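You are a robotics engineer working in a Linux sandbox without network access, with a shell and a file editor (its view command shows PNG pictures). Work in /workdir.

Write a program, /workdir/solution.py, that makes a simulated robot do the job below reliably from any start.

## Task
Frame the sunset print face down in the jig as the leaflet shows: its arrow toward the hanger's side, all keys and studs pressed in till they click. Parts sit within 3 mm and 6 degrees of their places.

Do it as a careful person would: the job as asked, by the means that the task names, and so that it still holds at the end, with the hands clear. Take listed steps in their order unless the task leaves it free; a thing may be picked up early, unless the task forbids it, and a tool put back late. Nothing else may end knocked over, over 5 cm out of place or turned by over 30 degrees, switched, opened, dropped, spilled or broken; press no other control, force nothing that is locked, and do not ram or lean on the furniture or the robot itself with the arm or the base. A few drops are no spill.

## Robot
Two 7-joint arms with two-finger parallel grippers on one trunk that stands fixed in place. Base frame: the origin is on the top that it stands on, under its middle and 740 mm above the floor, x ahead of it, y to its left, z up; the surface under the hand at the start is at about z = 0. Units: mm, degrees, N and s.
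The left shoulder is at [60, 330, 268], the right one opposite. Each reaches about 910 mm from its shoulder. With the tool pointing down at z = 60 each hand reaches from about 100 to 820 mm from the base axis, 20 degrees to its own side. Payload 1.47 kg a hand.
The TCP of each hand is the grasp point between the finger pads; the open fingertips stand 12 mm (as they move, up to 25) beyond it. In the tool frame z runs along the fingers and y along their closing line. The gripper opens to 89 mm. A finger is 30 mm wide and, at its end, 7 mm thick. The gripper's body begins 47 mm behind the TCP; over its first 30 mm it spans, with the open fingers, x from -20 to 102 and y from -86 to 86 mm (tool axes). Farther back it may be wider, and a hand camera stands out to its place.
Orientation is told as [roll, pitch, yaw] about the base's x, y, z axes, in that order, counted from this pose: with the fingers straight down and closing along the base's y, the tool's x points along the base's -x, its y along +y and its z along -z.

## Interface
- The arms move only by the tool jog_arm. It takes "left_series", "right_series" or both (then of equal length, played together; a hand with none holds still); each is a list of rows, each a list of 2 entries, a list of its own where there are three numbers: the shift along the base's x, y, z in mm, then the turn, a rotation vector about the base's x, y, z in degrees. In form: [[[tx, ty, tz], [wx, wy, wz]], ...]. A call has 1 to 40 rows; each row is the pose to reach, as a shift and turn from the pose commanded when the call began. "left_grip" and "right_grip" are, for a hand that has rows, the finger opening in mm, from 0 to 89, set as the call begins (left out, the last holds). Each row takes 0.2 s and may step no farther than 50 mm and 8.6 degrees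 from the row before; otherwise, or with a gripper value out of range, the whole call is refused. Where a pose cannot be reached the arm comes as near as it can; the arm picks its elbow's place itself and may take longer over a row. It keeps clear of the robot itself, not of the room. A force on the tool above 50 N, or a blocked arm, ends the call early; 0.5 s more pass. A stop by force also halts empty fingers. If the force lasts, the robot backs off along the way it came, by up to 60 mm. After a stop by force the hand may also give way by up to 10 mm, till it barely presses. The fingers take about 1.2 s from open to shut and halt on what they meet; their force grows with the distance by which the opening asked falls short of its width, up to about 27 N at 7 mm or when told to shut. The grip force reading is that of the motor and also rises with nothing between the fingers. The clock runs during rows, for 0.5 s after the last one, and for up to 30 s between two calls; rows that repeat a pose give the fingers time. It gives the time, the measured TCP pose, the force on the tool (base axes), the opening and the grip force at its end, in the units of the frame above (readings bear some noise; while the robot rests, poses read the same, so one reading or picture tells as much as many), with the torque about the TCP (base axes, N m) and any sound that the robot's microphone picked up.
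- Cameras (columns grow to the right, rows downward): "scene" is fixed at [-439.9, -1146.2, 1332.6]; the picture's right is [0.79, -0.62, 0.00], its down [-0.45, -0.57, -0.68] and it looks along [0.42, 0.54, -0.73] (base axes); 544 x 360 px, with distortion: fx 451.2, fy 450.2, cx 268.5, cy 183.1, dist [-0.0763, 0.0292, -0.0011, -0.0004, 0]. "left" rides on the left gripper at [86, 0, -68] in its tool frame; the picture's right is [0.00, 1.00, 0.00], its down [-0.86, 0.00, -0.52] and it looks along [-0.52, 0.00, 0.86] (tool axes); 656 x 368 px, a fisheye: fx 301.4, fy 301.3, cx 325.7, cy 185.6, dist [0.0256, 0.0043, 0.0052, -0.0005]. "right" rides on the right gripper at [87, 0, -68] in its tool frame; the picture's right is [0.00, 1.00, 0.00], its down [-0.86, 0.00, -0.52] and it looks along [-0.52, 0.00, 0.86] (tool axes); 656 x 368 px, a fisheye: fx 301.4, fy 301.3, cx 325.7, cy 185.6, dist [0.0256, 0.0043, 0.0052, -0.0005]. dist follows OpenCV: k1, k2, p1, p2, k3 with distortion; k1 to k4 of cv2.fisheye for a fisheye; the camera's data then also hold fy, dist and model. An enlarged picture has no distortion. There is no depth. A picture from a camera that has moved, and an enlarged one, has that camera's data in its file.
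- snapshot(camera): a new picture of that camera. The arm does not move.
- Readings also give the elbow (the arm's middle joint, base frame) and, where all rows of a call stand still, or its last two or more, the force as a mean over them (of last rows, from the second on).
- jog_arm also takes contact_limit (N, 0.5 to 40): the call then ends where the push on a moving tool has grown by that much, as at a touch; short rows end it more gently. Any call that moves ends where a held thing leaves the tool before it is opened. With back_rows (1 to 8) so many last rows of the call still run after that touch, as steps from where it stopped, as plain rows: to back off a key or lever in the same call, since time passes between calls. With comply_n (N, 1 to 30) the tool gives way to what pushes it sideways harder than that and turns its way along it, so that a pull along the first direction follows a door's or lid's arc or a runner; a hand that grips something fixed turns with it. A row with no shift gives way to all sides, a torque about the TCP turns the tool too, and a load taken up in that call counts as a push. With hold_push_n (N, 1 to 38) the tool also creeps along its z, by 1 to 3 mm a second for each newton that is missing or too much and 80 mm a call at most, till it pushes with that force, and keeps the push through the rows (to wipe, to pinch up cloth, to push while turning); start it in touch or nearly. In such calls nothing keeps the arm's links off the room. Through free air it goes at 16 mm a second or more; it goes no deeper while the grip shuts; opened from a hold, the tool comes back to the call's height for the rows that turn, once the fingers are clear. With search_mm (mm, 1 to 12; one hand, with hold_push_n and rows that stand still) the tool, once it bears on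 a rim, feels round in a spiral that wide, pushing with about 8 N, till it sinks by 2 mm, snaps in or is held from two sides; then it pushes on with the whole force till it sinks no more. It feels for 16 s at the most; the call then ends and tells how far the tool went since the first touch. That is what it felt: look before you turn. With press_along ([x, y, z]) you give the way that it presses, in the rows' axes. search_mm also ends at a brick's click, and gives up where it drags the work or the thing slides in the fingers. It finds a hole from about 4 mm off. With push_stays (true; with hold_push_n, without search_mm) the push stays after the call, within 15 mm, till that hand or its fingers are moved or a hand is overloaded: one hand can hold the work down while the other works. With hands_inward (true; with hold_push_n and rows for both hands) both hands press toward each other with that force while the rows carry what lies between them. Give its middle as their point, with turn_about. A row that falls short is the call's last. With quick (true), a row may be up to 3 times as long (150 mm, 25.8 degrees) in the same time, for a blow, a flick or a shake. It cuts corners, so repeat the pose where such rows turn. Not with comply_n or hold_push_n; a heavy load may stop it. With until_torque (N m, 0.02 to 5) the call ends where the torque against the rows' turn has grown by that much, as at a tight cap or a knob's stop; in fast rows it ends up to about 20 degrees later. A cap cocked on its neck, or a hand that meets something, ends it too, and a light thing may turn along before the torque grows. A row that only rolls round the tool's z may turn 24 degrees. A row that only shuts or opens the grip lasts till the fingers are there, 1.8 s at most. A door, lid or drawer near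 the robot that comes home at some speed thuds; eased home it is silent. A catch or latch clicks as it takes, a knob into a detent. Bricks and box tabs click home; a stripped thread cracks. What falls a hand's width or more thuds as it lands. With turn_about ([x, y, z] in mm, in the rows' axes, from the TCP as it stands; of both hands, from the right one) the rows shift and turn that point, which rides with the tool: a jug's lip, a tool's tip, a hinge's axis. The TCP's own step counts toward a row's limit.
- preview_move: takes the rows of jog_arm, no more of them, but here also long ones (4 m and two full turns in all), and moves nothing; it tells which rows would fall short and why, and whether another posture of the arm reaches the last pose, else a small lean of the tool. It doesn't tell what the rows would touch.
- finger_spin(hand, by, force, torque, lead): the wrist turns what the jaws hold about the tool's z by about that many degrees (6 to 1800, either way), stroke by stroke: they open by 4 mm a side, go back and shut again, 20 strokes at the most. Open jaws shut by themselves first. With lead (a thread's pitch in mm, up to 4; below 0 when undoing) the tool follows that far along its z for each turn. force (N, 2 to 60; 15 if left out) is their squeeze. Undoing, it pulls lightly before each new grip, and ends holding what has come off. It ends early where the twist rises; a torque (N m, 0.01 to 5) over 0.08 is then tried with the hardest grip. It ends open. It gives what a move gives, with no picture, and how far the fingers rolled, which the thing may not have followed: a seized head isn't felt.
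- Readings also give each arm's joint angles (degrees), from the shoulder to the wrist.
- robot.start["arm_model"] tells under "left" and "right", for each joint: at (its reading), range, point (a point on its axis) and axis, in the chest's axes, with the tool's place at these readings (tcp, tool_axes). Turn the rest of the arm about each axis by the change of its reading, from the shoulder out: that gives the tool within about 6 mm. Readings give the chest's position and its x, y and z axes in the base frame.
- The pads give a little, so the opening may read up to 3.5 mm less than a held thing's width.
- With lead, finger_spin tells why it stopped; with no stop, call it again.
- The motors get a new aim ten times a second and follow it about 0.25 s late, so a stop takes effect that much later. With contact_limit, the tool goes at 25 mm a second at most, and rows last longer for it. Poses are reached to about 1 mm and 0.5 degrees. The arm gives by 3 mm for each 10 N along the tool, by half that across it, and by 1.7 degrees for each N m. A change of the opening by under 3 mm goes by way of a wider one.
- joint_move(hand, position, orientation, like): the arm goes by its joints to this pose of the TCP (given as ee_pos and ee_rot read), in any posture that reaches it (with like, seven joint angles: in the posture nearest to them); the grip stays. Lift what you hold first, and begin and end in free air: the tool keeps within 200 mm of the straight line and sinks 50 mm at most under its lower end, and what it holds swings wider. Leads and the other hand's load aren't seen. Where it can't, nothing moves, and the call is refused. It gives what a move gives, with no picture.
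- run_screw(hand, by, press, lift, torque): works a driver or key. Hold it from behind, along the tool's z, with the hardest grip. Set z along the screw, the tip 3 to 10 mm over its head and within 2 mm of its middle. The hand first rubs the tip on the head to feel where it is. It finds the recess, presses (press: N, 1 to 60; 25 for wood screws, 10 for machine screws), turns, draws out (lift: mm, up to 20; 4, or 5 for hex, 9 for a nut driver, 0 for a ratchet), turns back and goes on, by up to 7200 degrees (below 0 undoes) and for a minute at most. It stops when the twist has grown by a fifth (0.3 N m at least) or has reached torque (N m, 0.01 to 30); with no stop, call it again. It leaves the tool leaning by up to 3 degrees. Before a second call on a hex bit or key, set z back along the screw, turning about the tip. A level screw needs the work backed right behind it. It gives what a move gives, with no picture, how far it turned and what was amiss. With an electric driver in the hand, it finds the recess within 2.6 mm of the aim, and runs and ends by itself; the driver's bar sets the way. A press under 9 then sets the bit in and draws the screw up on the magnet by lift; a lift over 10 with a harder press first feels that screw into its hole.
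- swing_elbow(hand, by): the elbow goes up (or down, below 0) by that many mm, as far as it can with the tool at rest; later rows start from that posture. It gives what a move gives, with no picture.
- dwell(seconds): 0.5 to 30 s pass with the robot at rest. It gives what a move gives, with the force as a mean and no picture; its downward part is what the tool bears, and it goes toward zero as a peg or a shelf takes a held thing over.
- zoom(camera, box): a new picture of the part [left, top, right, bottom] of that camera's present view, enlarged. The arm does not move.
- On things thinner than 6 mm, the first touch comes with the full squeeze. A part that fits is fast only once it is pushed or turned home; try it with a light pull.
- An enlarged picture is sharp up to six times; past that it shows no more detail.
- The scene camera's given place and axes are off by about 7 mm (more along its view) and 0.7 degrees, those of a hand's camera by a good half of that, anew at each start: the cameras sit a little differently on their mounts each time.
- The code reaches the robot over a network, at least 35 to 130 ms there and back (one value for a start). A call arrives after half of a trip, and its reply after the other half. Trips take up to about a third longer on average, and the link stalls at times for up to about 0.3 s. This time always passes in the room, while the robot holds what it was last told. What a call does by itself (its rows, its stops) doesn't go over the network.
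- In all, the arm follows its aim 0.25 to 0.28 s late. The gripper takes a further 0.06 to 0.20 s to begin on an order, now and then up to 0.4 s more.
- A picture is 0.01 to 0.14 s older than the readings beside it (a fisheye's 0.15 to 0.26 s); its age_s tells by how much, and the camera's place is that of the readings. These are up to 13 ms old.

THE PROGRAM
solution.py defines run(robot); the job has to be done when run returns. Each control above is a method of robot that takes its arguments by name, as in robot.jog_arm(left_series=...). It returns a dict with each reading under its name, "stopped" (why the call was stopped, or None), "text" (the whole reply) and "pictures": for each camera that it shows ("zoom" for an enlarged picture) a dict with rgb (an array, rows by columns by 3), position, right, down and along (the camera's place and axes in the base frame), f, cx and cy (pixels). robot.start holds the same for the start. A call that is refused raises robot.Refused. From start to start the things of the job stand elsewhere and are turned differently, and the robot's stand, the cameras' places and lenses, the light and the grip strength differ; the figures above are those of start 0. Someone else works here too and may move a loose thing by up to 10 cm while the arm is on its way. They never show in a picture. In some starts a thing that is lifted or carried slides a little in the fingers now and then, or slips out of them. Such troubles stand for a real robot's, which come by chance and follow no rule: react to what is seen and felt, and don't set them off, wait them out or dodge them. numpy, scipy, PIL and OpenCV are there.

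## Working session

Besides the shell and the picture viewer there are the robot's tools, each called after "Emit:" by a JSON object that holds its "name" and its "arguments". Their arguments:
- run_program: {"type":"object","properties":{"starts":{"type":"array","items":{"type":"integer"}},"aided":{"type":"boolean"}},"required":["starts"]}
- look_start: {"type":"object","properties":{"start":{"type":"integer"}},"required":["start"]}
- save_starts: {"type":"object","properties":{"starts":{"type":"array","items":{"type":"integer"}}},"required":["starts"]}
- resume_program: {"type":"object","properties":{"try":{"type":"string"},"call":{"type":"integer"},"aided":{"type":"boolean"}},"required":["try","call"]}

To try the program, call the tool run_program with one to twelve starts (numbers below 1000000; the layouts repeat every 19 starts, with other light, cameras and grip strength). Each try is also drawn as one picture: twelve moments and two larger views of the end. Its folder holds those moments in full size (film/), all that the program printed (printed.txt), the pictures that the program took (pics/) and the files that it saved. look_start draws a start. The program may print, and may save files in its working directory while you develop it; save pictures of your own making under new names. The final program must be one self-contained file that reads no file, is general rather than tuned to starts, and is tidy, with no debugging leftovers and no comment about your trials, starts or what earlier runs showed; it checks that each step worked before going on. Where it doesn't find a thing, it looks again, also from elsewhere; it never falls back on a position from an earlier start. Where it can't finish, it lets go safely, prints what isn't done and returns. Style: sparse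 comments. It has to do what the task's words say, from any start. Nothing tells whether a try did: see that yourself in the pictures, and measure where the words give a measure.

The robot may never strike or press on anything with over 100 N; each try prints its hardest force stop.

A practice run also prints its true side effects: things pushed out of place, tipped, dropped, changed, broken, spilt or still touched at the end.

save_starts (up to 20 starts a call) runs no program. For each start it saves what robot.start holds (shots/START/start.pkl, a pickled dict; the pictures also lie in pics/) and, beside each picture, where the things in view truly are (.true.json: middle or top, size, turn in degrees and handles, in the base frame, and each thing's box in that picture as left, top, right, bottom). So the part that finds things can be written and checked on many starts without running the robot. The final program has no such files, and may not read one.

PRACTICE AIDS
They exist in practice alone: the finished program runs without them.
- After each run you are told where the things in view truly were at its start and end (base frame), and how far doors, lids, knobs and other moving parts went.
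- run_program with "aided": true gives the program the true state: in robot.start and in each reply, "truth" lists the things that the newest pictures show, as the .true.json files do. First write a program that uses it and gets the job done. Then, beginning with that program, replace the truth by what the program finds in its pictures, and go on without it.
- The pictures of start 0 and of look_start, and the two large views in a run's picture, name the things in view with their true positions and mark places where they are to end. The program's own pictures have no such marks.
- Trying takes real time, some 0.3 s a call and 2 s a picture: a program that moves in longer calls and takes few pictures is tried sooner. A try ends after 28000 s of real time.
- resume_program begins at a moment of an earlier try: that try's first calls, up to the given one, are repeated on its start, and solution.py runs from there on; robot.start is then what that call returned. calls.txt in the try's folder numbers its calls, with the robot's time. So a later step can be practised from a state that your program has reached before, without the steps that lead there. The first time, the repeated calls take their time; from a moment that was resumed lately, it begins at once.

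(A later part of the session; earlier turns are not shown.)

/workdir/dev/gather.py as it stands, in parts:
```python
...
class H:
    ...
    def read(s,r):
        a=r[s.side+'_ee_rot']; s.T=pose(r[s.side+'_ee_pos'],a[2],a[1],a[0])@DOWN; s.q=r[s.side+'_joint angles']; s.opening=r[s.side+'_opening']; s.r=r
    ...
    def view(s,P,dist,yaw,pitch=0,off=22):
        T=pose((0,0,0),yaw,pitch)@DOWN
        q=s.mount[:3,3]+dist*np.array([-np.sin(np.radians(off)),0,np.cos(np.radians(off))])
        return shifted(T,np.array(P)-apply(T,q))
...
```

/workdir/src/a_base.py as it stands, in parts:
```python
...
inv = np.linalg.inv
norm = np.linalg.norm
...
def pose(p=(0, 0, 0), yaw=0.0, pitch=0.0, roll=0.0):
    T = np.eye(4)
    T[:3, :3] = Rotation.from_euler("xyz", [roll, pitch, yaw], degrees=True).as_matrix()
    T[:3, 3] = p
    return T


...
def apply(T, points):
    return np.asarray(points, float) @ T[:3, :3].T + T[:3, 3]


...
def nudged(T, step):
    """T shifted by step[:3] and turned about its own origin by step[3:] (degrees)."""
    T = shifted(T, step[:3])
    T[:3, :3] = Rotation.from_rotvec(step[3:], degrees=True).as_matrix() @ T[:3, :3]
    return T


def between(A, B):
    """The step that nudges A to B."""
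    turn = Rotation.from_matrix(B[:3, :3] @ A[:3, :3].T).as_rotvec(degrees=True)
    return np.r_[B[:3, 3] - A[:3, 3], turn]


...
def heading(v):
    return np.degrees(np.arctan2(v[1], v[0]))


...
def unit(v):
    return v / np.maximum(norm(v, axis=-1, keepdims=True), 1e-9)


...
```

Emit:
{"name": "run_program", "arguments": {"starts": [0,2,3,4,5,6,9,11,12,17], "aided": true}}

```text
start 0: the program ran to its end; ended at 101 s after 54 calls; force stops 0; side effects: none; picture: runs/007_start0/film.png
truly, at the start (base frame, mm): framing jig middle [412.0, -85.0, 19.0], turned -90.0 degrees; long mitred rail middle [272.0, -85.0, 18.0], turned -90.0 degrees; short mitred rail middle [528.0, -437.0, 16.0], turned -160.0 degrees; long mitred rail middle [207.0, -85.0, 18.0], turned -90.0 degrees; short mitred rail middle [442.0, -345.0, 18.0], turned 0.0 degrees; narrow pane middle [303.0, 165.0, 18.0], turned -90.0 degrees; window mount middle [479.0, 165.0, 18.0], turned -90.0 degrees; sunset print middle [215.0, 165.0, 19.0], turned -90.0 degrees; frame backing middle [391.0, 165.0, 20.0], turned -90.0 degrees; butterfly key middle [191.0, -424.0, 16.0], turned 67.0 degrees; butterfly key middle [179.0, -299.0, 16.0], turned -171.0 degrees; butterfly key middle [34.0, -205.0, 7.0], turned 172.0 degrees; butterfly key middle [386.0, -296.0, 16.0], turned -55.0 degrees; press stud middle [140.0, -420.0, 10.0], turned 144.0 degrees; press stud middle [357.0, -357.0, 19.0], turned 102.0 degrees; press stud middle [191.0, -256.0, 19.0], turned -7.0 degrees
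truly, at the end (base frame, mm): framing jig middle [412.0, -85.0, 19.0], turned -90.0 degrees; long mitred rail middle [272.0, -85.0, 18.0], turned -90.0 degrees; short mitred rail middle [528.0, -437.0, 16.0], turned -160.0 degrees; long mitred rail middle [207.0, -85.0, 18.0], turned -90.0 degrees; short mitred rail middle [442.0, -345.0, 18.0], turned 0.0 degrees; narrow pane middle [303.0, 165.0, 18.0], turned -90.0 degrees; window mount middle [479.0, 165.0, 18.0], turned -90.0 degrees; sunset print middle [215.0, 165.0, 19.0], turned -90.0 degrees; frame backing middle [391.0, 165.0, 20.0], turned -90.0 degrees; butterfly key middle [191.0, -424.0, 16.0], turned 67.0 degrees; butterfly key middle [179.0, -299.0, 16.0], turned -171.0 degrees; butterfly key middle [386.0, -296.0, 16.0], turned -55.0 degrees; press stud middle [140.0, -420.0, 10.0], turned 144.0 degrees; press stud middle [357.0, -357.0, 19.0], turned 102.0 degrees; press stud middle [191.0, -256.0, 19.0], turned -7.0 degrees; press stud middle [115.0, -179.0, 10.0], turned -136.0 degrees

start 2: the program ran to its end; ended at 100 s after 54 calls; force stops 0; side effects: none; picture: runs/007_start2/film.png
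truly, at the start (base frame, mm): framing jig middle [372.0, 70.0, 19.0], turned -4.0 degrees; long mitred rail middle [85.0, 149.0, 9.0], turned 99.0 degrees; short mitred rail middle [438.0, -140.0, 18.0], turned 130.0 degrees; long mitred rail middle [207.0, 15.0, 18.0], turned -90.0 degrees; short mitred rail middle [490.0, -254.0, 18.0], turned 173.0 degrees; narrow pane middle [303.0, 265.0, 18.0], turned -90.0 degrees; window mount middle [479.0, 265.0, 18.0], turned -90.0 degrees; sunset print middle [215.0, 265.0, 19.0], turned -90.0 degrees; frame backing middle [391.0, 265.0, 20.0], turned -90.0 degrees; butterfly key middle [253.0, -63.0, 16.0], turned 5.0 degrees; butterfly key middle [181.0, -122.0, 16.0], turned -4.0 degrees; butterfly key middle [109.0, -258.0, 7.0], turned 6.0 degrees; butterfly key middle [459.0, -309.0, 16.0], turned 172.0 degrees; press stud middle [240.0, -401.0, 10.0], turned -174.0 degrees; press stud middle [183.0, -356.0, 10.0], turned -149.0 degrees; press stud middle [139.0, -147.0, 10.0], turned -130.0 degrees
truly, at the end (base frame, mm): framing jig middle [372.0, 70.0, 19.0], turned -4.0 degrees; long mitred rail middle [85.0, 149.0, 9.0], turned 99.0 degrees; short mitred rail middle [438.0, -140.0, 18.0], turned 130.0 degrees; long mitred rail middle [207.0, 15.0, 18.0], turned -90.0 degrees; short mitred rail middle [490.0, -254.0, 18.0], turned 173.0 degrees; narrow pane middle [303.0, 265.0, 18.0], turned -90.0 degrees; window mount middle [479.0, 265.0, 18.0], turned -90.0 degrees; sunset print middle [215.0, 265.0, 19.0], turned -90.0 degrees; frame backing middle [391.0, 265.0, 20.0], turned -90.0 degrees; butterfly key middle [253.0, -63.0, 16.0], turned 5.0 degrees; butterfly key middle [181.0, -122.0, 16.0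], turned -4.0 degrees; butterfly key middle [109.0, -258.0, 7.0], turned 6.0 degrees; butterfly key middle [459.0, -309.0, 16.0], turned 172.0 degrees; press stud middle [240.0, -401.0, 10.0], turned -174.0 degrees; press stud middle [183.0, -356.0, 10.0], turned -149.0 degrees; press stud middle [139.0, -147.0, 10.0], turned -130.0 degrees

start 3: the program ran to its end; ended at 99 s after 54 calls; force stops 0; side effects: none; picture: runs/007_start3/film.png
truly, at the start (base frame, mm): framing jig middle [412.0, 115.0, 19.0], turned -90.0 degrees; long mitred rail middle [272.0, 115.0, 18.0], turned -90.0 degrees; short mitred rail middle [442.0, -75.0, 18.0], turned 0.0 degrees; long mitred rail middle [207.0, 115.0, 18.0], turned -90.0 degrees; short mitred rail middle [436.0, -154.0, 18.0], turned 161.0 degrees; narrow pane middle [303.0, 365.0, 18.0], turned -90.0 degrees; window mount middle [479.0, 365.0, 18.0], turned -90.0 degrees; sunset print middle [215.0, 365.0, 19.0], turned -90.0 degrees; frame backing middle [391.0, 365.0, 20.0], turned -90.0 degrees; butterfly key middle [117.0, 13.0, 7.0], turned -63.0 degrees; butterfly key middle [125.0, -86.0, 7.0], turned -168.0 degrees; butterfly key middle [248.0, -274.0, 7.0], turned 5.0 degrees; butterfly key middle [101.0, -142.0, 7.0], turned 69.0 degrees; press stud middle [296.0, -278.0, 10.0], turned 41.0 degrees; press stud middle [158.0, 167.0, 10.0], turned -60.0 degrees; press stud middle [174.0, -232.0, 19.0], turned 51.0 degrees
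truly, at the end (base frame, mm): framing jig middle [412.0, 115.0, 19.0], turned -90.0 degrees; long mitred rail middle [272.0, 115.0, 18.0], turned -90.0 degrees; short mitred rail middle [442.0, -75.0, 18.0], turned 0.0 degrees; long mitred rail middle [207.0, 115.0, 18.0], turned -90.0 degrees; short mitred rail middle [436.0, -154.0, 18.0], turned 161.0 degrees; narrow pane middle [303.0, 365.0, 18.0], turned -90.0 degrees; window mount middle [479.0, 365.0, 18.0], turned -90.0 degrees; sunset print middle [215.0, 365.0, 19.0], turned -90.0 degrees; frame backing middle [391.0, 365.0, 20.0], turned -90.0 degrees; butterfly key middle [117.0, 13.0, 7.0], turned -63.0 degrees; butterfly key middle [125.0, -86.0, 7.0], turned -168.0 degrees; butterfly key middle [248.0, -274.0, 7.0], turned 5.0 degrees; butterfly key middle [101.0, -142.0, 7.0], turned 69.0 degrees; press stud middle [296.0, -278.0, 10.0], turned 41.0 degrees; press stud middle [158.0, 167.0, 10.0], turned -60.0 degrees; press stud middle [174.0, -232.0, 19.0], turned 51.0 degrees

start 4: the program ran to its end; ended at 100 s after 54 calls; force stops 0; side effects: none; picture: runs/007_start4/film.png
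truly, at the start (base frame, mm): framing jig middle [412.0, 15.0, 19.0], turned -90.0 degrees; long mitred rail middle [284.0, 32.0, 18.0], turned -96.0 degrees; short mitred rail middle [443.0, -173.0, 18.0], turned -15.0 degrees; long mitred rail middle [207.0, 15.0, 18.0], turned -90.0 degrees; short mitred rail middle [413.0, -287.0, 18.0], turned 10.0 degrees; narrow pane middle [303.0, 265.0, 18.0], turned -90.0 degrees; window mount middle [479.0, 265.0, 18.0], turned -90.0 degrees; sunset print middle [215.0, 265.0, 19.0], turned -90.0 degrees; frame backing middle [391.0, 265.0, 20.0], turned -90.0 degrees; butterfly key middle [161.0, -126.0, 7.0], turned 94.0 degrees; butterfly key middle [308.0, -390.0, 7.0], turned -71.0 degrees; butterfly key middle [98.0, -135.0, 7.0], turned -153.0 degrees; butterfly key middle [346.0, -198.0, 16.0], turned -176.0 degrees; press stud middle [275.0, -206.0, 19.0], turned 127.0 degrees; press stud middle [157.0, -22.0, 10.0], turned 148.0 degrees; press stud middle [323.0, -299.0, 19.0], turned -70.0 degrees
truly, at the end (base frame, mm): framing jig middle [412.0, 15.0, 19.0], turned -90.0 degrees; long mitred rail middle [284.0, 32.0, 18.0], turned -96.0 degrees; short mitred rail middle [443.0, -173.0, 18.0], turned -15.0 degrees; long mitred rail middle [207.0, 15.0, 18.0], turned -90.0 degrees; short mitred rail middle [413.0, -287.0, 18.0], turned 10.0 degrees; narrow pane middle [303.0, 265.0, 18.0], turned -90.0 degrees; window mount middle [479.0, 265.0, 18.0], turned -90.0 degrees; sunset print middle [215.0, 265.0, 19.0], turned -90.0 degrees; frame backing middle [391.0, 265.0, 20.0], turned -90.0 degrees; butterfly key middle [161.0, -126.0, 7.0], turned 94.0 degrees; butterfly key middle [308.0, -390.0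, 7.0], turned -71.0 degrees; butterfly key middle [98.0, -135.0, 7.0], turned -153.0 degrees; butterfly key middle [346.0, -198.0, 16.0], turned -176.0 degrees; press stud middle [275.0, -206.0, 19.0], turned 127.0 degrees; press stud middle [157.0, -22.0, 10.0], turned 148.0 degrees; press stud middle [323.0, -299.0, 19.0], turned -70.0 degrees

start 5: the program ran to its end; ended at 100 s after 54 calls; force stops 0; side effects: none; picture: runs/007_start5/film.png
truly, at the start (base frame, mm): framing jig middle [412.0, 215.0, 19.0], turned -90.0 degrees; long mitred rail middle [272.0, 215.0, 18.0], turned -90.0 degrees; short mitred rail middle [442.0, 25.0, 18.0], turned 0.0 degrees; long mitred rail middle [275.0, -176.0, 15.0], turned 73.0 degrees; short mitred rail middle [442.0, -45.0, 18.0], turned 0.0 degrees; narrow pane middle [303.0, 465.0, 18.0], turned -90.0 degrees; window mount middle [479.0, 465.0, 18.0], turned -90.0 degrees; sunset print middle [215.0, 465.0, 19.0], turned -90.0 degrees; frame backing middle [391.0, 465.0, 20.0], turned -90.0 degrees; butterfly key middle [537.0, -84.0, 7.0], turned 53.0 degrees; butterfly key middle [109.0, -168.0, 7.0], turned -32.0 degrees; butterfly key middle [435.0, -112.0, 16.0], turned 85.0 degrees; butterfly key middle [373.0, -105.0, 16.0], turned 175.0 degrees; press stud middle [187.0, 64.0, 19.0], turned -144.0 degrees; press stud middle [132.0, 88.0, 10.0], turned 52.0 degrees; press stud middle [118.0, -3.0, 10.0], turned -131.0 degrees
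truly, at the end (base frame, mm): framing jig middle [412.0, 215.0, 19.0], turned -90.0 degrees; long mitred rail middle [272.0, 215.0, 18.0], turned -90.0 degrees; short mitred rail middle [442.0, 25.0, 18.0], turned 0.0 degrees; long mitred rail middle [275.0, -176.0, 15.0], turned 73.0 degrees; short mitred rail middle [442.0, -45.0, 18.0], turned 0.0 degrees; narrow pane middle [303.0, 465.0, 18.0], turned -90.0 degrees; window mount middle [479.0, 465.0, 18.0], turned -90.0 degrees; sunset print middle [215.0, 465.0, 19.0], turned -90.0 degrees; frame backing middle [391.0, 465.0, 20.0], turned -90.0 degrees; butterfly key middle [537.0, -84.0, 7.0], turned 53.0 degrees; butterfly key middle [109.0, -168.0, 7.0], turned -32.0 degrees; butterfly key middle [435.0, -112.0, 16.0], turned 85.0 degrees; butterfly key middle [373.0, -105.0, 16.0], turned 175.0 degrees; press stud middle [187.0, 64.0, 19.0], turned -144.0 degrees; press stud middle [132.0, 88.0, 10.0], turned 52.0 degrees; press stud middle [118.0, -3.0, 10.0], turned -131.0 degrees

start 6: the program ran to its end; ended at 99 s after 54 calls; force stops 0; side effects: none; picture: runs/007_start6/film.png
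truly, at the start (base frame, mm): framing jig middle [412.0, 115.0, 19.0], turned -90.0 degrees; long mitred rail middle [163.0, -223.0, 15.0], turned 92.0 degrees; short mitred rail middle [442.0, -74.0, 18.0], turned 0.0 degrees; long mitred rail middle [178.0, 146.0, 18.0], turned -90.0 degrees; short mitred rail middle [453.0, -190.0, 18.0], turned 92.0 degrees; narrow pane middle [303.0, 365.0, 18.0], turned -90.0 degrees; window mount middle [479.0, 365.0, 18.0], turned -90.0 degrees; sunset print middle [215.0, 365.0, 19.0], turned -90.0 degrees; frame backing middle [391.0, 365.0, 20.0], turned -90.0 degrees; butterfly key middle [297.0, 61.0, 16.0], turned -44.0 degrees; butterfly key middle [304.0, 232.0, 16.0], turned -164.0 degrees; butterfly key middle [295.0, -32.0, 16.0], turned 133.0 degrees; butterfly key middle [122.0, 15.0, 7.0], turned 104.0 degrees; press stud middle [273.0, -163.0, 19.0], turned -74.0 degrees; press stud middle [232.0, -293.0, 10.0], turned 131.0 degrees; press stud middle [404.0, -116.0, 19.0], turned -102.0 degrees
truly, at the end (base frame, mm): framing jig middle [412.0, 115.0, 19.0], turned -90.0 degrees; long mitred rail middle [163.0, -223.0, 15.0], turned 92.0 degrees; short mitred rail middle [442.0, -74.0, 18.0], turned 0.0 degrees; long mitred rail middle [178.0, 146.0, 18.0], turned -90.0 degrees; short mitred rail middle [453.0, -190.0, 18.0], turned 92.0 degrees; narrow pane middle [303.0, 365.0, 18.0], turned -90.0 degrees; window mount middle [479.0, 365.0, 18.0], turned -90.0 degrees; sunset print middle [215.0, 365.0, 19.0], turned -90.0 degrees; frame backing middle [391.0, 365.0, 20.0], turned -90.0 degrees; butterfly key middle [297.0, 61.0, 16.0], turned -44.0 degrees; butterfly key middle [304.0, 232.0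, 16.0], turned -164.0 degrees; butterfly key middle [295.0, -32.0, 16.0], turned 133.0 degrees; butterfly key middle [122.0, 15.0, 7.0], turned 104.0 degrees; press stud middle [273.0, -163.0, 19.0], turned -74.0 degrees; press stud middle [232.0, -293.0, 10.0], turned 131.0 degrees; press stud middle [404.0, -116.0, 19.0], turned -102.0 degrees

start 9: the program ran to its end; ended at 99 s after 54 calls; force stops 0; side effects: none; picture: runs/007_start9/film.png
truly, at the start (base frame, mm): framing jig middle [362.0, 65.0, 19.0], turned -90.0 degrees; long mitred rail middle [222.0, 65.0, 18.0], turned -90.0 degrees; short mitred rail middle [392.0, -125.0, 18.0], turned 0.0 degrees; long mitred rail middle [157.0, 65.0, 18.0], turned -90.0 degrees; short mitred rail middle [458.0, -271.0, 18.0], turned -87.0 degrees; narrow pane middle [253.0, 315.0, 18.0], turned -90.0 degrees; window mount middle [429.0, 315.0, 18.0], turned -90.0 degrees; sunset print middle [165.0, 315.0, 19.0], turned -90.0 degrees; frame backing middle [341.0, 315.0, 20.0], turned -90.0 degrees; butterfly key middle [127.0, -79.0, 16.0], turned -18.0 degrees; butterfly key middle [392.0, -247.0, 16.0], turned -39.0 degrees; butterfly key middle [131.0, -125.0, 16.0], turned 160.0 degrees; butterfly key middle [257.0, -299.0, 7.0], turned -52.0 degrees; press stud middle [111.0, 113.0, 10.0], turned -169.0 degrees; press stud middle [77.0, -221.0, 10.0], turned -156.0 degrees; press stud middle [338.0, -242.0, 19.0], turned 34.0 degrees
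truly, at the end (base frame, mm): framing jig middle [362.0, 65.0, 19.0], turned -90.0 degrees; long mitred rail middle [222.0, 65.0, 18.0], turned -90.0 degrees; short mitred rail middle [392.0, -125.0, 18.0], turned 0.0 degrees; long mitred rail middle [157.0, 65.0, 18.0], turned -90.0 degrees; short mitred rail middle [458.0, -271.0, 18.0], turned -87.0 degrees; narrow pane middle [253.0, 315.0, 18.0], turned -90.0 degrees; window mount middle [429.0, 315.0, 18.0], turned -90.0 degrees; sunset print middle [165.0, 315.0, 19.0], turned -90.0 degrees; frame backing middle [341.0, 315.0, 20.0], turned -90.0 degrees; butterfly key middle [127.0, -79.0, 16.0], turned -18.0 degrees; butterfly key middle [392.0, -247.0, 16.0], turned -39.0 degrees; butterfly key middle [131.0, -125.0, 16.0], turned 160.0 degrees; butterfly key middle [257.0, -299.0, 7.0], turned -52.0 degrees; press stud middle [111.0, 113.0, 10.0], turned -169.0 degrees; press stud middle [77.0, -221.0, 10.0], turned -156.0 degrees; press stud middle [338.0, -242.0, 19.0], turned 34.0 degrees

start 11: the program ran to its end; ended at 99 s after 54 calls; force stops 0; side effects: none; picture: runs/007_start11/film.png
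truly, at the start (base frame, mm): framing jig middle [412.0, 115.0, 19.0], turned -90.0 degrees; long mitred rail middle [270.0, -121.0, 18.0], turned 86.0 degrees; short mitred rail middle [463.0, -64.0, 18.0], turned 164.0 degrees; long mitred rail middle [207.0, 115.0, 18.0], turned -90.0 degrees; short mitred rail middle [366.0, -334.0, 9.0], turned 4.0 degrees; narrow pane middle [303.0, 365.0, 18.0], turned -90.0 degrees; window mount middle [479.0, 365.0, 18.0], turned -90.0 degrees; sunset print middle [215.0, 365.0, 19.0], turned -90.0 degrees; frame backing middle [391.0, 365.0, 20.0], turned -90.0 degrees; butterfly key middle [429.0, -226.0, 16.0], turned -67.0 degrees; butterfly key middle [269.0, 60.0, 16.0], turned -172.0 degrees; butterfly key middle [106.0, -62.0, 7.0], turned -102.0 degrees; butterfly key middle [165.0, -204.0, 12.0], turned -62.0 degrees; press stud middle [114.0, 56.0, 10.0], turned 23.0 degrees; press stud middle [477.0, -213.0, 19.0], turned 29.0 degrees; press stud middle [188.0, -159.0, 19.0], turned 93.0 degrees
truly, at the end (base frame, mm): framing jig middle [412.0, 115.0, 19.0], turned -90.0 degrees; long mitred rail middle [270.0, -121.0, 18.0], turned 86.0 degrees; short mitred rail middle [463.0, -64.0, 18.0], turned 164.0 degrees; long mitred rail middle [207.0, 115.0, 18.0], turned -90.0 degrees; short mitred rail middle [366.0, -334.0, 9.0], turned 4.0 degrees; narrow pane middle [303.0, 365.0, 18.0], turned -90.0 degrees; window mount middle [479.0, 365.0, 18.0], turned -90.0 degrees; sunset print middle [215.0, 365.0, 19.0], turned -90.0 degrees; frame backing middle [391.0, 365.0, 20.0], turned -90.0 degrees; butterfly key middle [429.0, -226.0, 16.0], turned -67.0 degrees; butterfly key middle [269.0, 60.0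, 16.0], turned -172.0 degrees; butterfly key middle [106.0, -62.0, 7.0], turned -102.0 degrees; butterfly key middle [165.0, -204.0, 12.0], turned -62.0 degrees; press stud middle [114.0, 56.0, 10.0], turned 23.0 degrees; press stud middle [477.0, -213.0, 19.0], turned 29.0 degrees; press stud middle [188.0, -159.0, 19.0], turned 93.0 degrees

start 12: the program ran to its end; ended at 100 s after 54 calls; force stops 0; side effects: none; picture: runs/007_start12/film.png
truly, at the start (base frame, mm): framing jig middle [412.0, 15.0, 19.0], turned -90.0 degrees; long mitred rail middle [195.0, 84.0, 18.0], turned 166.0 degrees; short mitred rail middle [409.0, -184.0, 18.0], turned 51.0 degrees; long mitred rail middle [179.0, -302.0, 18.0], turned 106.0 degrees; short mitred rail middle [529.0, -255.0, 17.0], turned -144.0 degrees; narrow pane middle [303.0, 265.0, 18.0], turned -90.0 degrees; window mount middle [479.0, 265.0, 18.0], turned -90.0 degrees; sunset print middle [215.0, 265.0, 19.0], turned -90.0 degrees; frame backing middle [391.0, 265.0, 20.0], turned -90.0 degrees; butterfly key middle [118.0, 8.0, 7.0], turned -180.0 degrees; butterfly key middle [472.0, -334.0, 16.0], turned 105.0 degrees; butterfly key middle [278.0, -43.0, 16.0], turned 173.0 degrees; butterfly key middle [118.0, -163.0, 7.0], turned -16.0 degrees; press stud middle [392.0, -373.0, 10.0], turned 72.0 degrees; press stud middle [349.0, -371.0, 10.0], turned 166.0 degrees; press stud middle [291.0, -329.0, 19.0], turned 2.0 degrees
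truly, at the end (base frame, mm): framing jig middle [412.0, 15.0, 19.0], turned -90.0 degrees; long mitred rail middle [195.0, 84.0, 18.0], turned 166.0 degrees; short mitred rail middle [409.0, -184.0, 18.0], turned 51.0 degrees; long mitred rail middle [179.0, -302.0, 18.0], turned 106.0 degrees; short mitred rail middle [529.0, -255.0, 17.0], turned -144.0 degrees; narrow pane middle [303.0, 265.0, 18.0], turned -90.0 degrees; window mount middle [479.0, 265.0, 18.0], turned -90.0 degrees; sunset print middle [215.0, 265.0, 19.0], turned -90.0 degrees; frame backing middle [391.0, 265.0, 20.0], turned -90.0 degrees; butterfly key middle [118.0, 8.0, 7.0], turned -180.0 degrees; butterfly key middle [472.0, -334.0, 16.0], turned 105.0 degrees; butterfly key middle [278.0, -43.0, 16.0], turned 173.0 degrees; butterfly key middle [118.0, -163.0, 7.0], turned -16.0 degrees; press stud middle [392.0, -373.0, 10.0], turned 72.0 degrees; press stud middle [349.0, -371.0, 10.0], turned 166.0 degrees; press stud middle [291.0, -329.0, 19.0], turned 2.0 degrees

start 17: the program ran to its end; ended at 98 s after 54 calls; force stops 0; side effects: none; picture: runs/007_start17/film.png
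truly, at the start (base frame, mm): framing jig middle [427.0, 227.0, 19.0], turned 85.0 degrees; long mitred rail middle [272.0, 215.0, 18.0], turned -90.0 degrees; short mitred rail middle [442.0, 25.0, 18.0], turned 0.0 degrees; long mitred rail middle [207.0, 215.0, 18.0], turned -90.0 degrees; short mitred rail middle [446.0, -86.0, 18.0], turned -144.0 degrees; narrow pane middle [303.0, 465.0, 18.0], turned -90.0 degrees; window mount middle [479.0, 465.0, 18.0], turned -90.0 degrees; sunset print middle [215.0, 465.0, 19.0], turned -90.0 degrees; frame backing middle [391.0, 465.0, 20.0], turned -90.0 degrees; butterfly key middle [152.0, -184.0, 7.0], turned -67.0 degrees; butterfly key middle [511.0, -188.0, 7.0], turned -167.0 degrees; butterfly key middle [304.0, -177.0, 7.0], turned 164.0 degrees; butterfly key middle [277.0, -58.0, 16.0], turned -55.0 degrees; press stud middle [288.0, 12.0, 19.0], turned 60.0 degrees; press stud middle [155.0, 170.0, 10.0], turned -171.0 degrees; press stud middle [143.0, 29.0, 10.0], turned -46.0 degrees
truly, at the end (base frame, mm): framing jig middle [427.0, 227.0, 19.0], turned 85.0 degrees; long mitred rail middle [272.0, 215.0, 18.0], turned -90.0 degrees; short mitred rail middle [442.0, 25.0, 18.0], turned 0.0 degrees; long mitred rail middle [207.0, 215.0, 18.0], turned -90.0 degrees; short mitred rail middle [446.0, -86.0, 18.0], turned -144.0 degrees; narrow pane middle [303.0, 465.0, 18.0], turned -90.0 degrees; window mount middle [479.0, 465.0, 18.0], turned -90.0 degrees; sunset print middle [215.0, 465.0, 19.0], turned -90.0 degrees; frame backing middle [391.0, 465.0, 20.0], turned -90.0 degrees; butterfly key middle [152.0, -184.0, 7.0], turned -67.0 degrees; butterfly key middle [511.0, -188.0, 7.0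], turned -167.0 degrees; butterfly key middle [304.0, -177.0, 7.0], turned 164.0 degrees; butterfly key middle [277.0, -58.0, 16.0], turned -55.0 degrees; press stud middle [288.0, 12.0, 19.0], turned 60.0 degrees; press stud middle [155.0, 170.0, 10.0], turned -171.0 degrees; press stud middle [143.0, 29.0, 10.0], turned -46.0 degrees
```

```bash
cd /workdir; ls -l --time-style=full-iso runs/007*/printed.txt | cut -c35-
```

```text
-22 13:08:47.498249690 +0000 runs/007_start0/printed.txt
-22 13:07:15.151872532 +0000 runs/007_start11/printed.txt
-22 13:07:15.016521164 +0000 runs/007_start12/printed.txt
-22 13:07:16.244347345 +0000 runs/007_start17/printed.txt
-22 13:07:53.382497863 +0000 runs/007_start2/printed.txt
-22 13:07:56.493630825 +0000 runs/007_start3/printed.txt
-22 13:07:15.212964410 +0000 runs/007_start4/printed.txt
-22 13:07:54.767227414 +0000 runs/007_start5/printed.txt
-22 13:07:57.103552453 +0000 runs/007_start6/printed.txt
-22 13:08:48.818525638 +0000 runs/007_start9/printed.txt
```

```bash
cd /workdir; cat > src/b_shapes.py <<'EOF'
# ---------------------------------------------------------------- shapes

def rectangle(x0, x1, y0, y1):
    return [(x0, y0), (x1, y0), (x1, y1), (x0, y1)]


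def circle(x, y, r, n=24):
    return [(x + r * np.cos(a), y + r * np.sin(a)) for a in np.arange(n) * 2 * np.pi / n]


def prism(outline, *levels):
    return np.array([(x, y, z) for z in levels for x, y in outline], float)


def block(x0, x1, y0, y1, z0, z1):
    return prism(rectangle(x0, x1, y0, y1), z0, z1)


def rounded(corners, r):
    core = corners - r * np.sign(corners - corners.mean(0))
    ball = unit(np.array([v for v in itertools.product((-2, -1, 0, 1, 2), repeat=3) if any(v)], float))
    return (core[:, None] + r * ball).reshape(-1, 3)


def loop(outline, z):
    points = prism(outline, z)
    return list(zip(points, np.roll(points, -1, 0)))


def posts(outline, z0, z1):
    return list(zip(prism(outline, z0), prism(outline, z1)))


def cage(outline, z0, z1):
    return loop(outline, z0) + loop(outline, z1) + posts(outline, z0, z1)


def along(edges, spacing):
    """Points spread along edges, with their directions."""
    points, ways = [np.zeros((0, 3))], [np.zeros((0, 3))]
    for a, b in edges:
        n = max(1, int(norm(b - a) / spacing))
        points.append(a + np.outer((np.arange(n) + 1) / (n + 1), b - a))
        ways.append(np.tile(unit(b - a), (n, 1)))
    return np.vstack(points), np.vstack(ways)


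class Solid:
    """A convex body."""

    def __init__(self, points):
        hull = ConvexHull(points)
        self.corners = points[hull.vertices]
        self.planes = np.unique(hull.equations.round(5), axis=0)
        self.middle = (points.min(0) + points.max(0)) / 2
        self.radius = norm(points - self.middle, axis=1).max()

    def gap(self, points):
        return (points @ self.planes[:, :3].T + self.planes[:, 3]).max(1)

    def hides(self, points, eye, margin):
        rays = eye - points
        near = norm(np.cross(unit(rays), self.middle - points), axis=1) < self.radius + abs(margin)
        if near.any():
            room = -(points[near] @ self.planes[:, :3].T + self.planes[:, 3] - margin)
            rate = rays[near] @ self.planes[:, :3].T + 1e-9
            enter = np.where(rate < 0, room / rate, 0).max(1)
            leave = np.where(rate > 0, room / rate, 1).min(1)
            near[near] = np.maximum(enter, 0) < np.minimum(leave, 1)
        return near


class Shape:
    """Convex solids, with the sharp edges and the smooth bodies whose outlines a camera sees."""

    def __init__(self, name, solids, edges=(), smooth=(), spacing=3.0):
        self.name, self.smooth, self.spacing = name, smooth, spacing
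        self.solids = [Solid(s) for s in solids]
        self.corners = np.vstack([s.corners for s in self.solids])
        self.radius = norm(self.corners, axis=1).max()
        self.edge_points = along(edges, spacing)

    def hides(self, points, eye, margin):
        return np.any([s.hides(points, eye, margin) for s in self.solids], axis=0)

    def gap(self, points):
        return np.min([s.gap(points) for s in self.solids], axis=0)

    def outline(self, eye):
        """The edge points that are seen from eye, with their directions."""
        points, ways = self.edge_points
        for body in self.smooth:
            ahead = unit(body.mean(0) - eye)
            across = np.linalg.svd(ahead[None])[2][1:]
            flat = (body - eye) @ across.T / ((body - eye) @ ahead)[:, None]
            rim = body[cv2.convexHull(np.float32(flat * 1e3), returnPoints=False)[:, 0]]
            more = along([e for e in zip(rim, np.roll(rim, -1, 0)) if norm(e[1] - e[0]) > 0.8], self.spacing)
            points, ways = np.vstack([points, more[0]]), np.vstack([ways, more[1]])
        seen = ~self.hides(points, eye, -0.05)
        return points[seen], ways[seen]


def make_rail(name, length, holes=(), c=16, neck=4.1, end=7.1, deep=11.5, floor=-3, lip=-5, inner=13, hy=7, hr=3):
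    tip = length / 2

    def corner(across, depth):
        return tip - c - (across + depth) / 2 ** 0.5, c - 13 + (across - depth) / 2 ** 0.5

    pocket = [corner(-neck, 0), corner(-end, deep), corner(end, deep), corner(neck, 0)]
    half = [(tip, -13), *pocket, (tip - 13 - inner, inner)]
    top = half + [(-x, y) for x, y in half[::-1]]
    body = [top[0], top[5], top[6], top[11]]
    foot = [top[0], (tip - 31, 18), (31 - tip, 18), top[11]]
    solids = [prism(foot, -9, lip), prism(body, -9, floor)]
    for piece in ([half[0], half[1], half[2], (half[2][0], -13)], [half[3], half[4], half[5], (half[3][0], inner)],
                  [(-5, -13), (half[2][0], -13), half[2], half[3], (-5, half[3][1])],
                  rectangle(-5, half[3][0], -13, inner)):
        solids += [prism(piece, -9, 9) * (side, 1, 1) for side in (1, -1)]
    edges = loop(top, 9) + posts(body[::3], -9, 9) + loop(foot, -9) + loop(foot, lip)[1:2]
    for x in holes:
        edges += loop(circle(x, hy, hr, 16), 9)
    return Shape(name, solids, edges, spacing=2.0)


def make_key(l=11, w=6.5, n=3.5, h=6.5):
    wing = [(0, -n), (l, -w), (l, w), (0, n)]
    outline = wing + [(-l, w), (-l, -w)]
    solids = [prism(wing, -h, h) * (side, 1, 1) for side in (1, -1)] + [block(-l, l, -n, n, -h, h)]
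    return Shape("key", solids, cage(outline, -h, h), spacing=1.2)


def make_stud(r=11, top=6, under=-6, pin=2.5, foot=-14, e=3.5, p=2.0):
    dome = [(r * np.cos(a) ** (2 / p), top - e + e * np.sin(a) ** (2 / p)) for a in np.radians([0, 12, 25, 40, 55, 70, 85])]

    def turned(profile, n):
        return np.vstack([prism(circle(0, 0, q, n), z) for q, z in profile])

    head, shank = [(r, under)] + dome, [(pin, under), (pin, foot)]
    return Shape("stud", [turned(head, 16), turned(shank, 8)], smooth=[turned(head, 48), turned(shank, 16)], spacing=1.2)


def make_jig(a=105.5, b=55.5, w=12, r=1.5, h=7, la=28.5, lb=28.5, pr=1.5, px=125, py=75):
    plate = block(-px, px, -py, py, -12, 0)
    stops = [stop * (x, y, 1) for x in (1, -1) for y in (1, -1)
             for stop in (block(a, a + w, b - lb, b + w, 0, h), block(a - la, a, b, b + w, 0, h))]
    bodies = [rounded(plate, pr)] + [rounded(stop, r) for stop in stops]
    return Shape("jig", bodies, smooth=bodies, spacing=4.0)


LONG_RAIL = make_rail("long rail", 210, (-45, 45))
SHORT_RAIL = make_rail("short rail", 110)
KEY, STUD, JIG = make_key(), make_stud(), make_jig()
FINGER = Shape("finger", [np.vstack([block(-15, 15, 0, 7, -45, -15), block(-9, 9, 0, 7, -1, 0)]),
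                          block(-12, 12, 0, 14, -60, -17), block(-16, 16, 0, 32, -75, -42)])


def finger_reach(opening):
    """How far the fingertips stand beyond the TCP."""
    return np.interp(opening, (0, 14, 26, 40, 56, 70, 80, 89), (24.2, 25.2, 25.2, 24.0, 21.7, 18.5, 15.4, 12.0))


def fingers(tool, opening):
    return [(FINGER, tool @ pose(yaw=turn) @ pose((0, opening / 2, finger_reach(opening)))) for turn in (0, 180)]


EOF
cat > src/c_vision.py <<'EOF'
# ---------------------------------------------------------------- fitting shapes to pictures

class View:
    """An enlarged picture of a hand's camera."""

    def __init__(self, picture, hand):
        self.rgb = cv2.GaussianBlur(np.float32(picture["rgb"]), (0, 0), 0.8)
        self.f, self.centre = picture["f"], np.array([picture["cx"], picture["cy"]])
        self.told = camera_pose(picture)
        self.hand, self.tool, self.opening = hand, hand.tool, hand.opening

    @property
    def camera(self):
        return self.told @ self.hand.camera_error

    def pixels(self, points, camera=None):
        q = apply(inv(self.camera if camera is None else camera), points)
        return q[..., :2] / np.maximum(q[..., 2:], 1.0) * self.f + self.centre

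    def on_level(self, pixels, z):
        flat = (np.asarray(pixels, float) - self.centre) / self.f
        C = self.camera
        rays = flat @ C[:3, :2].T + C[:3, 2]
        return C[:3, 3] + rays * (z - C[2, 3]) / np.minimum(rays[..., 2:], -1e-3)

    def scale(self, point):
        """Pixels per mm at a point."""
        return self.f / max(apply(inv(self.camera), point)[2], 1.0)

    def shows(self, points, others=(), border=4):
        uv = self.pixels(points)
        seen = ((uv > border) & (uv < np.array(self.rgb.shape[1::-1]) - border - 1)).all(1)
        for shape, T in [*others, *fingers(self.tool, self.opening)]:
            back = inv(T)
            seen &= ~shape.hides(apply(back, points), apply(back, self.camera[:3, 3]), 0.3 if shape is FINGER else -0.3)
        return seen


def camera_pose(picture):
    T = np.eye(4)
    T[:3] = np.column_stack([picture[k] for k in ("right", "down", "along", "position")])
    return T


def sample(image, uv):
    uv = np.float32(uv)
    return cv2.remap(image, uv[..., 0], uv[..., 1], cv2.INTER_LINEAR, borderMode=cv2.BORDER_REPLICATE)


def find_edges(view, shape, T, reach, others=()):
    """Looks across each seen edge of the shape, up to reach mm, for the picture's edge."""
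    points, ways = shape.outline(apply(inv(T), view.camera[:3, 3]))
    seen = view.shows(apply(T, points), others)
    points, ways = points[seen], ways[seen]
    if not len(points):
        return points, np.zeros((0, 2)), np.zeros(0), np.zeros(0)
    uv = view.pixels(apply(T, points))
    way = unit(view.pixels(apply(T, points + 0.1 * ways)) - uv)
    normal = way[:, ::-1] * (1, -1)
    scale = view.scale(T[:3, 3])
    span = max(2.5, reach * scale)
    steps = np.arange(-int(span) - 2, int(span) + 3, 0.5)
    line = uv[:, None] + normal[:, None] * steps[:, None]
    profile = np.mean([sample(view.rgb, line + way[:, None] * s * max(1.0, 0.3 * scale)) for s in range(-2, 3)], axis=0)
    profile = np.sqrt(profile + 8)
    slope = norm(np.gradient(profile, axis=1), axis=2) * 2
    peak = (slope[:, 1:-1] >= slope[:, :-2]) & (slope[:, 1:-1] > slope[:, 2:])
    score = peak * slope[:, 1:-1] * np.exp(-(steps[1:-1] / span) ** 2)
    rows, best = np.arange(len(uv)), score.argmax(1) + 1
    a, b, c = (slope[rows, best + k] for k in (-1, 0, 1))
    offset = steps[best] + 0.25 * np.clip((a - c) / np.minimum(a - 2 * b + c, -1e-6), -1, 1)
    weight = np.clip((b - 0.03) / 0.15, 0, 1) * (score.max(1) > 0)
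    return points, normal, (uv * normal).sum(1) + offset, weight


def solve(misses, weights, tolerance, prior, x):
    """Robust Gauss-Newton on misses(x), counted in tolerances, beside the plain residuals prior(x)."""
    def slopes(f, value):
        return np.column_stack([(f(x + 1e-3 * e) - value) * 1e3 for e in np.eye(len(x))])

    r, p = misses(x), prior(x)
    J, P = slopes(misses, r), slopes(prior, p)
    step = np.zeros(len(x))
    for _ in range(5):
        w = 0.3 * weights / tolerance ** 2 / (1 + ((r + J @ step) / tolerance) ** 2) ** 2
        step = -np.linalg.solve(J.T @ (J * w[:, None]) + P.T @ P, J.T @ (w * r) + P.T @ p)
    return x + step


FLAT = (20, 20, 0.01, 0.01, 0.01, 20)
FREE = (10, 10, 10, 20, 20, 20)


def fit(shape, guess, views, slack=FLAT, reach=3.0, others=(), axes=np.eye(3)):
    """Fits a shape's edges to the views. slack: how far it may shift and turn from the guess, about axes.

    Gives the pose and the share of its seen edges that the pictures bear out."""
    x = np.zeros(6)
    share = 0.0
    scales = [v.scale(guess[:3, 3]) for v in views]

    def moved(x):
        return nudged(guess, np.r_[axes @ x[:3], axes @ x[3:]])

    def misses(x):
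        T = moved(x)
        return np.concatenate([(v.pixels(apply(T, p)) * n).sum(1) - d for v, (p, n, d, _) in zip(views, found)])

    for span in np.geomspace(reach, 0.4, 6 if reach > 1 else 3):
        found = [find_edges(v, shape, moved(x), span, others) for v in views]
        weights = np.concatenate([e[3] for e in found])
        if len(weights) < 10:
            return guess, 0.0
        scale = np.concatenate([np.full(len(e[3]), s) for e, s in zip(found, scales)])
        x = solve(misses, weights, np.maximum(1.2, 0.7 * span * scale), lambda x: x / slack, x)
        share = np.mean(weights * (np.abs(misses(x)) < np.maximum(1.0, 0.3 * scale)))
    return moved(x), share


def calibrate(hand, jig, views):
    """Finds how the camera sits on the hand, and the jig's pose, from several views of the jig."""
    slack = np.array([4, 4, 4, 0.5, 0.5, 0.5, 20, 20, 1, 0.05, 0.05, 10])
    x = np.r_[between(np.eye(4), hand.camera_error), np.zeros(6)]
    seen = [fit(JIG, jig, [v], (10, 10, 6, 0.7, 0.7, 5), reach=7)[0] for v in views]

    def misses(x):
        error, T = nudged(np.eye(4), x[:6]), nudged(jig, x[6:])
        return np.concatenate([(v.pixels(apply(T, p), v.told @ error) * n).sum(1) - d
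                               for v, (p, n, d, _) in zip(views, found)])

    for tolerance in (30, 8, 3, 1.5, 1.0):
        found = [find_edges(v, JIG, T, 0.8) for v, T in zip(views, seen)]
        x = solve(misses, np.concatenate([e[3] for e in found]), tolerance, lambda x: x / slack, x)
        if tolerance <= 3:
            hand.camera_error = nudged(np.eye(4), x[:6])
            seen = [nudged(jig, x[6:])] * len(views)
    return seen[0], np.mean(np.abs(misses(x)) < 1.0)


EOF
cat > dev/off.py <<'EOF'
import sys,glob,pickle,types,os
os.chdir('/workdir')
for _f in sorted(glob.glob('src/*.py')): exec(compile(open(_f).read(),_f,'exec'))
np.set_printoptions(precision=2,suppress=True,linewidth=170)
def load(s):
    d=pickle.load(open(sorted(glob.glob(f'runs/00[67]_start{s}/views.pkl'))[-1],'rb'))
    H={k:types.SimpleNamespace(camera_error=np.eye(4),side=k,white=np.ones(3)) for k in('left','right')}
    V=[]
    for v in d['V']:
        p=dict(v['pic']); p['rgb']=cv2.imdecode(p['rgb'],1); h=H[v['side']]; h.tool=v['tool']; h.opening=v['opening']
        w=View(p,h); w.tag=v['tag']; w.raw=p['rgb']; V.append(w)
    return H,V,d['truth']
def calib(H,V,tr,verbose=False):
    t=[t for t in tr if t['name']=='framing jig'][0]; out={}
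    for k,h in H.items():
        J,q=calibrate(h,pose((*t['centre'][:2],21),t['yaw']),[v for v in V if v.hand is h and v.tag=='jig'])
        out[k]=J
        if verbose: print(k[0],between(np.eye(4),h.camera_error),between(pose((*t['centre'][:2],21),t['yaw']),J),round(q,2))
    return out
def draw(v,things,im=None,others=(),col=(0,255,0)):
    im=np.uint8(v.rgb).copy() if im is None else im
    for shape,T in things:
        p,_=shape.outline(apply(inv(T),v.camera[:3,3])); p=apply(T,p)
        if len(p):
            for u in v.pixels(p[v.shows(p,others)]): cv2.circle(im,tuple(int(c) for c in np.round(u*16)),16,col,-1,cv2.LINE_AA,4)
    return im
def mont(ims,cols,sc=1,out='/tmp/a.png'):
    ims=[cv2.resize(i,None,fx=sc,fy=sc,interpolation=cv2.INTER_AREA) for i in ims]
    h=max(i.shape[0] for i in ims); w=max(i.shape[1] for i in ims)
    W=np.zeros((h*((len(ims)+cols-1)//cols),w*cols,3),np.uint8)
    for k,i in enumerate(ims): W[h*(k//cols):h*(k//cols)+i.shape[0],w*(k%cols):w*(k%cols)+i.shape[1]]=i if i.ndim==3 else i[...,None]
    cv2.imwrite(out,W[...,::-1])
def ortho(v,T,x0,x1,y0,y1,z,res):
    X,Y=np.meshgrid(np.arange(x0,x1,1/res),np.arange(y1,y0,-1/res))
    return np.uint8(sample(v.rgb,v.pixels(apply(T,np.dstack([X,Y,X*0+z])))))
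def yawof(T): return heading(T[:3,0])
STARTS=[0,2,3,4,5,6,8,9,11,12,17]
EOF
cat > /tmp/t.py <<'EOF'
exec(open('/workdir/dev/off.py').read())
import time
for s in STARTS[:7]:
    H,V,tr=load(s); t=time.time(); J=calib(H,V,tr,True)
print(time.time()-t)
mont([draw(v,[(JIG,J[v.hand.side])]) for v in V if v.tag=='jig'][:2],2)
EOF
python3 /tmp/t.py
```

```text
l [-2.35  2.03 -0.71  0.05 -0.02 -0.23] [ 0.15 -0.13  0.73 -0.04 -0.01 -0.27] 0.92
r [ 1.63  0.18 -7.92  0.02  0.07 -0.04] [ 0.46 -0.53  0.27 -0.03 -0.01  0.07] 0.94
l [ 1.04  0.17  4.79 -0.07 -0.1   0.34] [ 0.07 -0.1   0.38 -0.02 -0.02 -0.28] 0.93
r [ 0.19  0.94  3.79  0.05  0.31 -0.29] [-0.31  0.16  1.17 -0.03 -0.03  0.49] 0.94
l [-0.    1.08 -5.81  0.19  0.26 -0.05] [-0.17  0.07  1.45 -0.02 -0.01 -0.01] 0.91
r [-0.57 -0.79 -3.96  0.03  0.28  0.14] [ 0.21  0.65  0.05 -0.01 -0.01 -0.06] 0.92
l [ 1.93 -1.21 -5.98 -0.41 -0.42  0.16] [ 0.46 -0.25  0.01 -0.03 -0.02 -0.44] 0.94
r [ 1.32 -0.19  5.86 -0.01  0.01  0.26] [ 0.4  -0.85  0.6   0.01 -0.01 -0.16] 0.93
l [ 2.24 -0.85 -2.43 -0.02 -0.05  0.14] [ 0.08 -0.12  0.96  0.01  0.   -0.07] 0.93
r [ 1.84 -0.91  1.45  0.38 -0.04  0.38] [-0.55 -0.52  0.63  0.03  0.01 -0.74] 0.94
l [  1.84   0.39 -12.17  -0.12   0.21   0.08] [ 0.32  0.22  1.51  0.01 -0.01 -0.15] 0.93
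r [-0.85 -1.58 -1.03  0.08  0.08 -0.16] [-0.01 -0.35 -0.15  0.01 -0.01  0.4 ] 0.9
l [ 0.13  2.24  5.86  0.15 -0.29  0.23] [ 0.14  0.41  0.72 -0.   -0.01 -0.6 ] 0.93
r [ 2.86  1.02 -3.29 -0.07  0.01 -0.01] [ 0.6   0.42  1.06  0.   -0.02 -0.63] 0.91
0.5323762893676758
```

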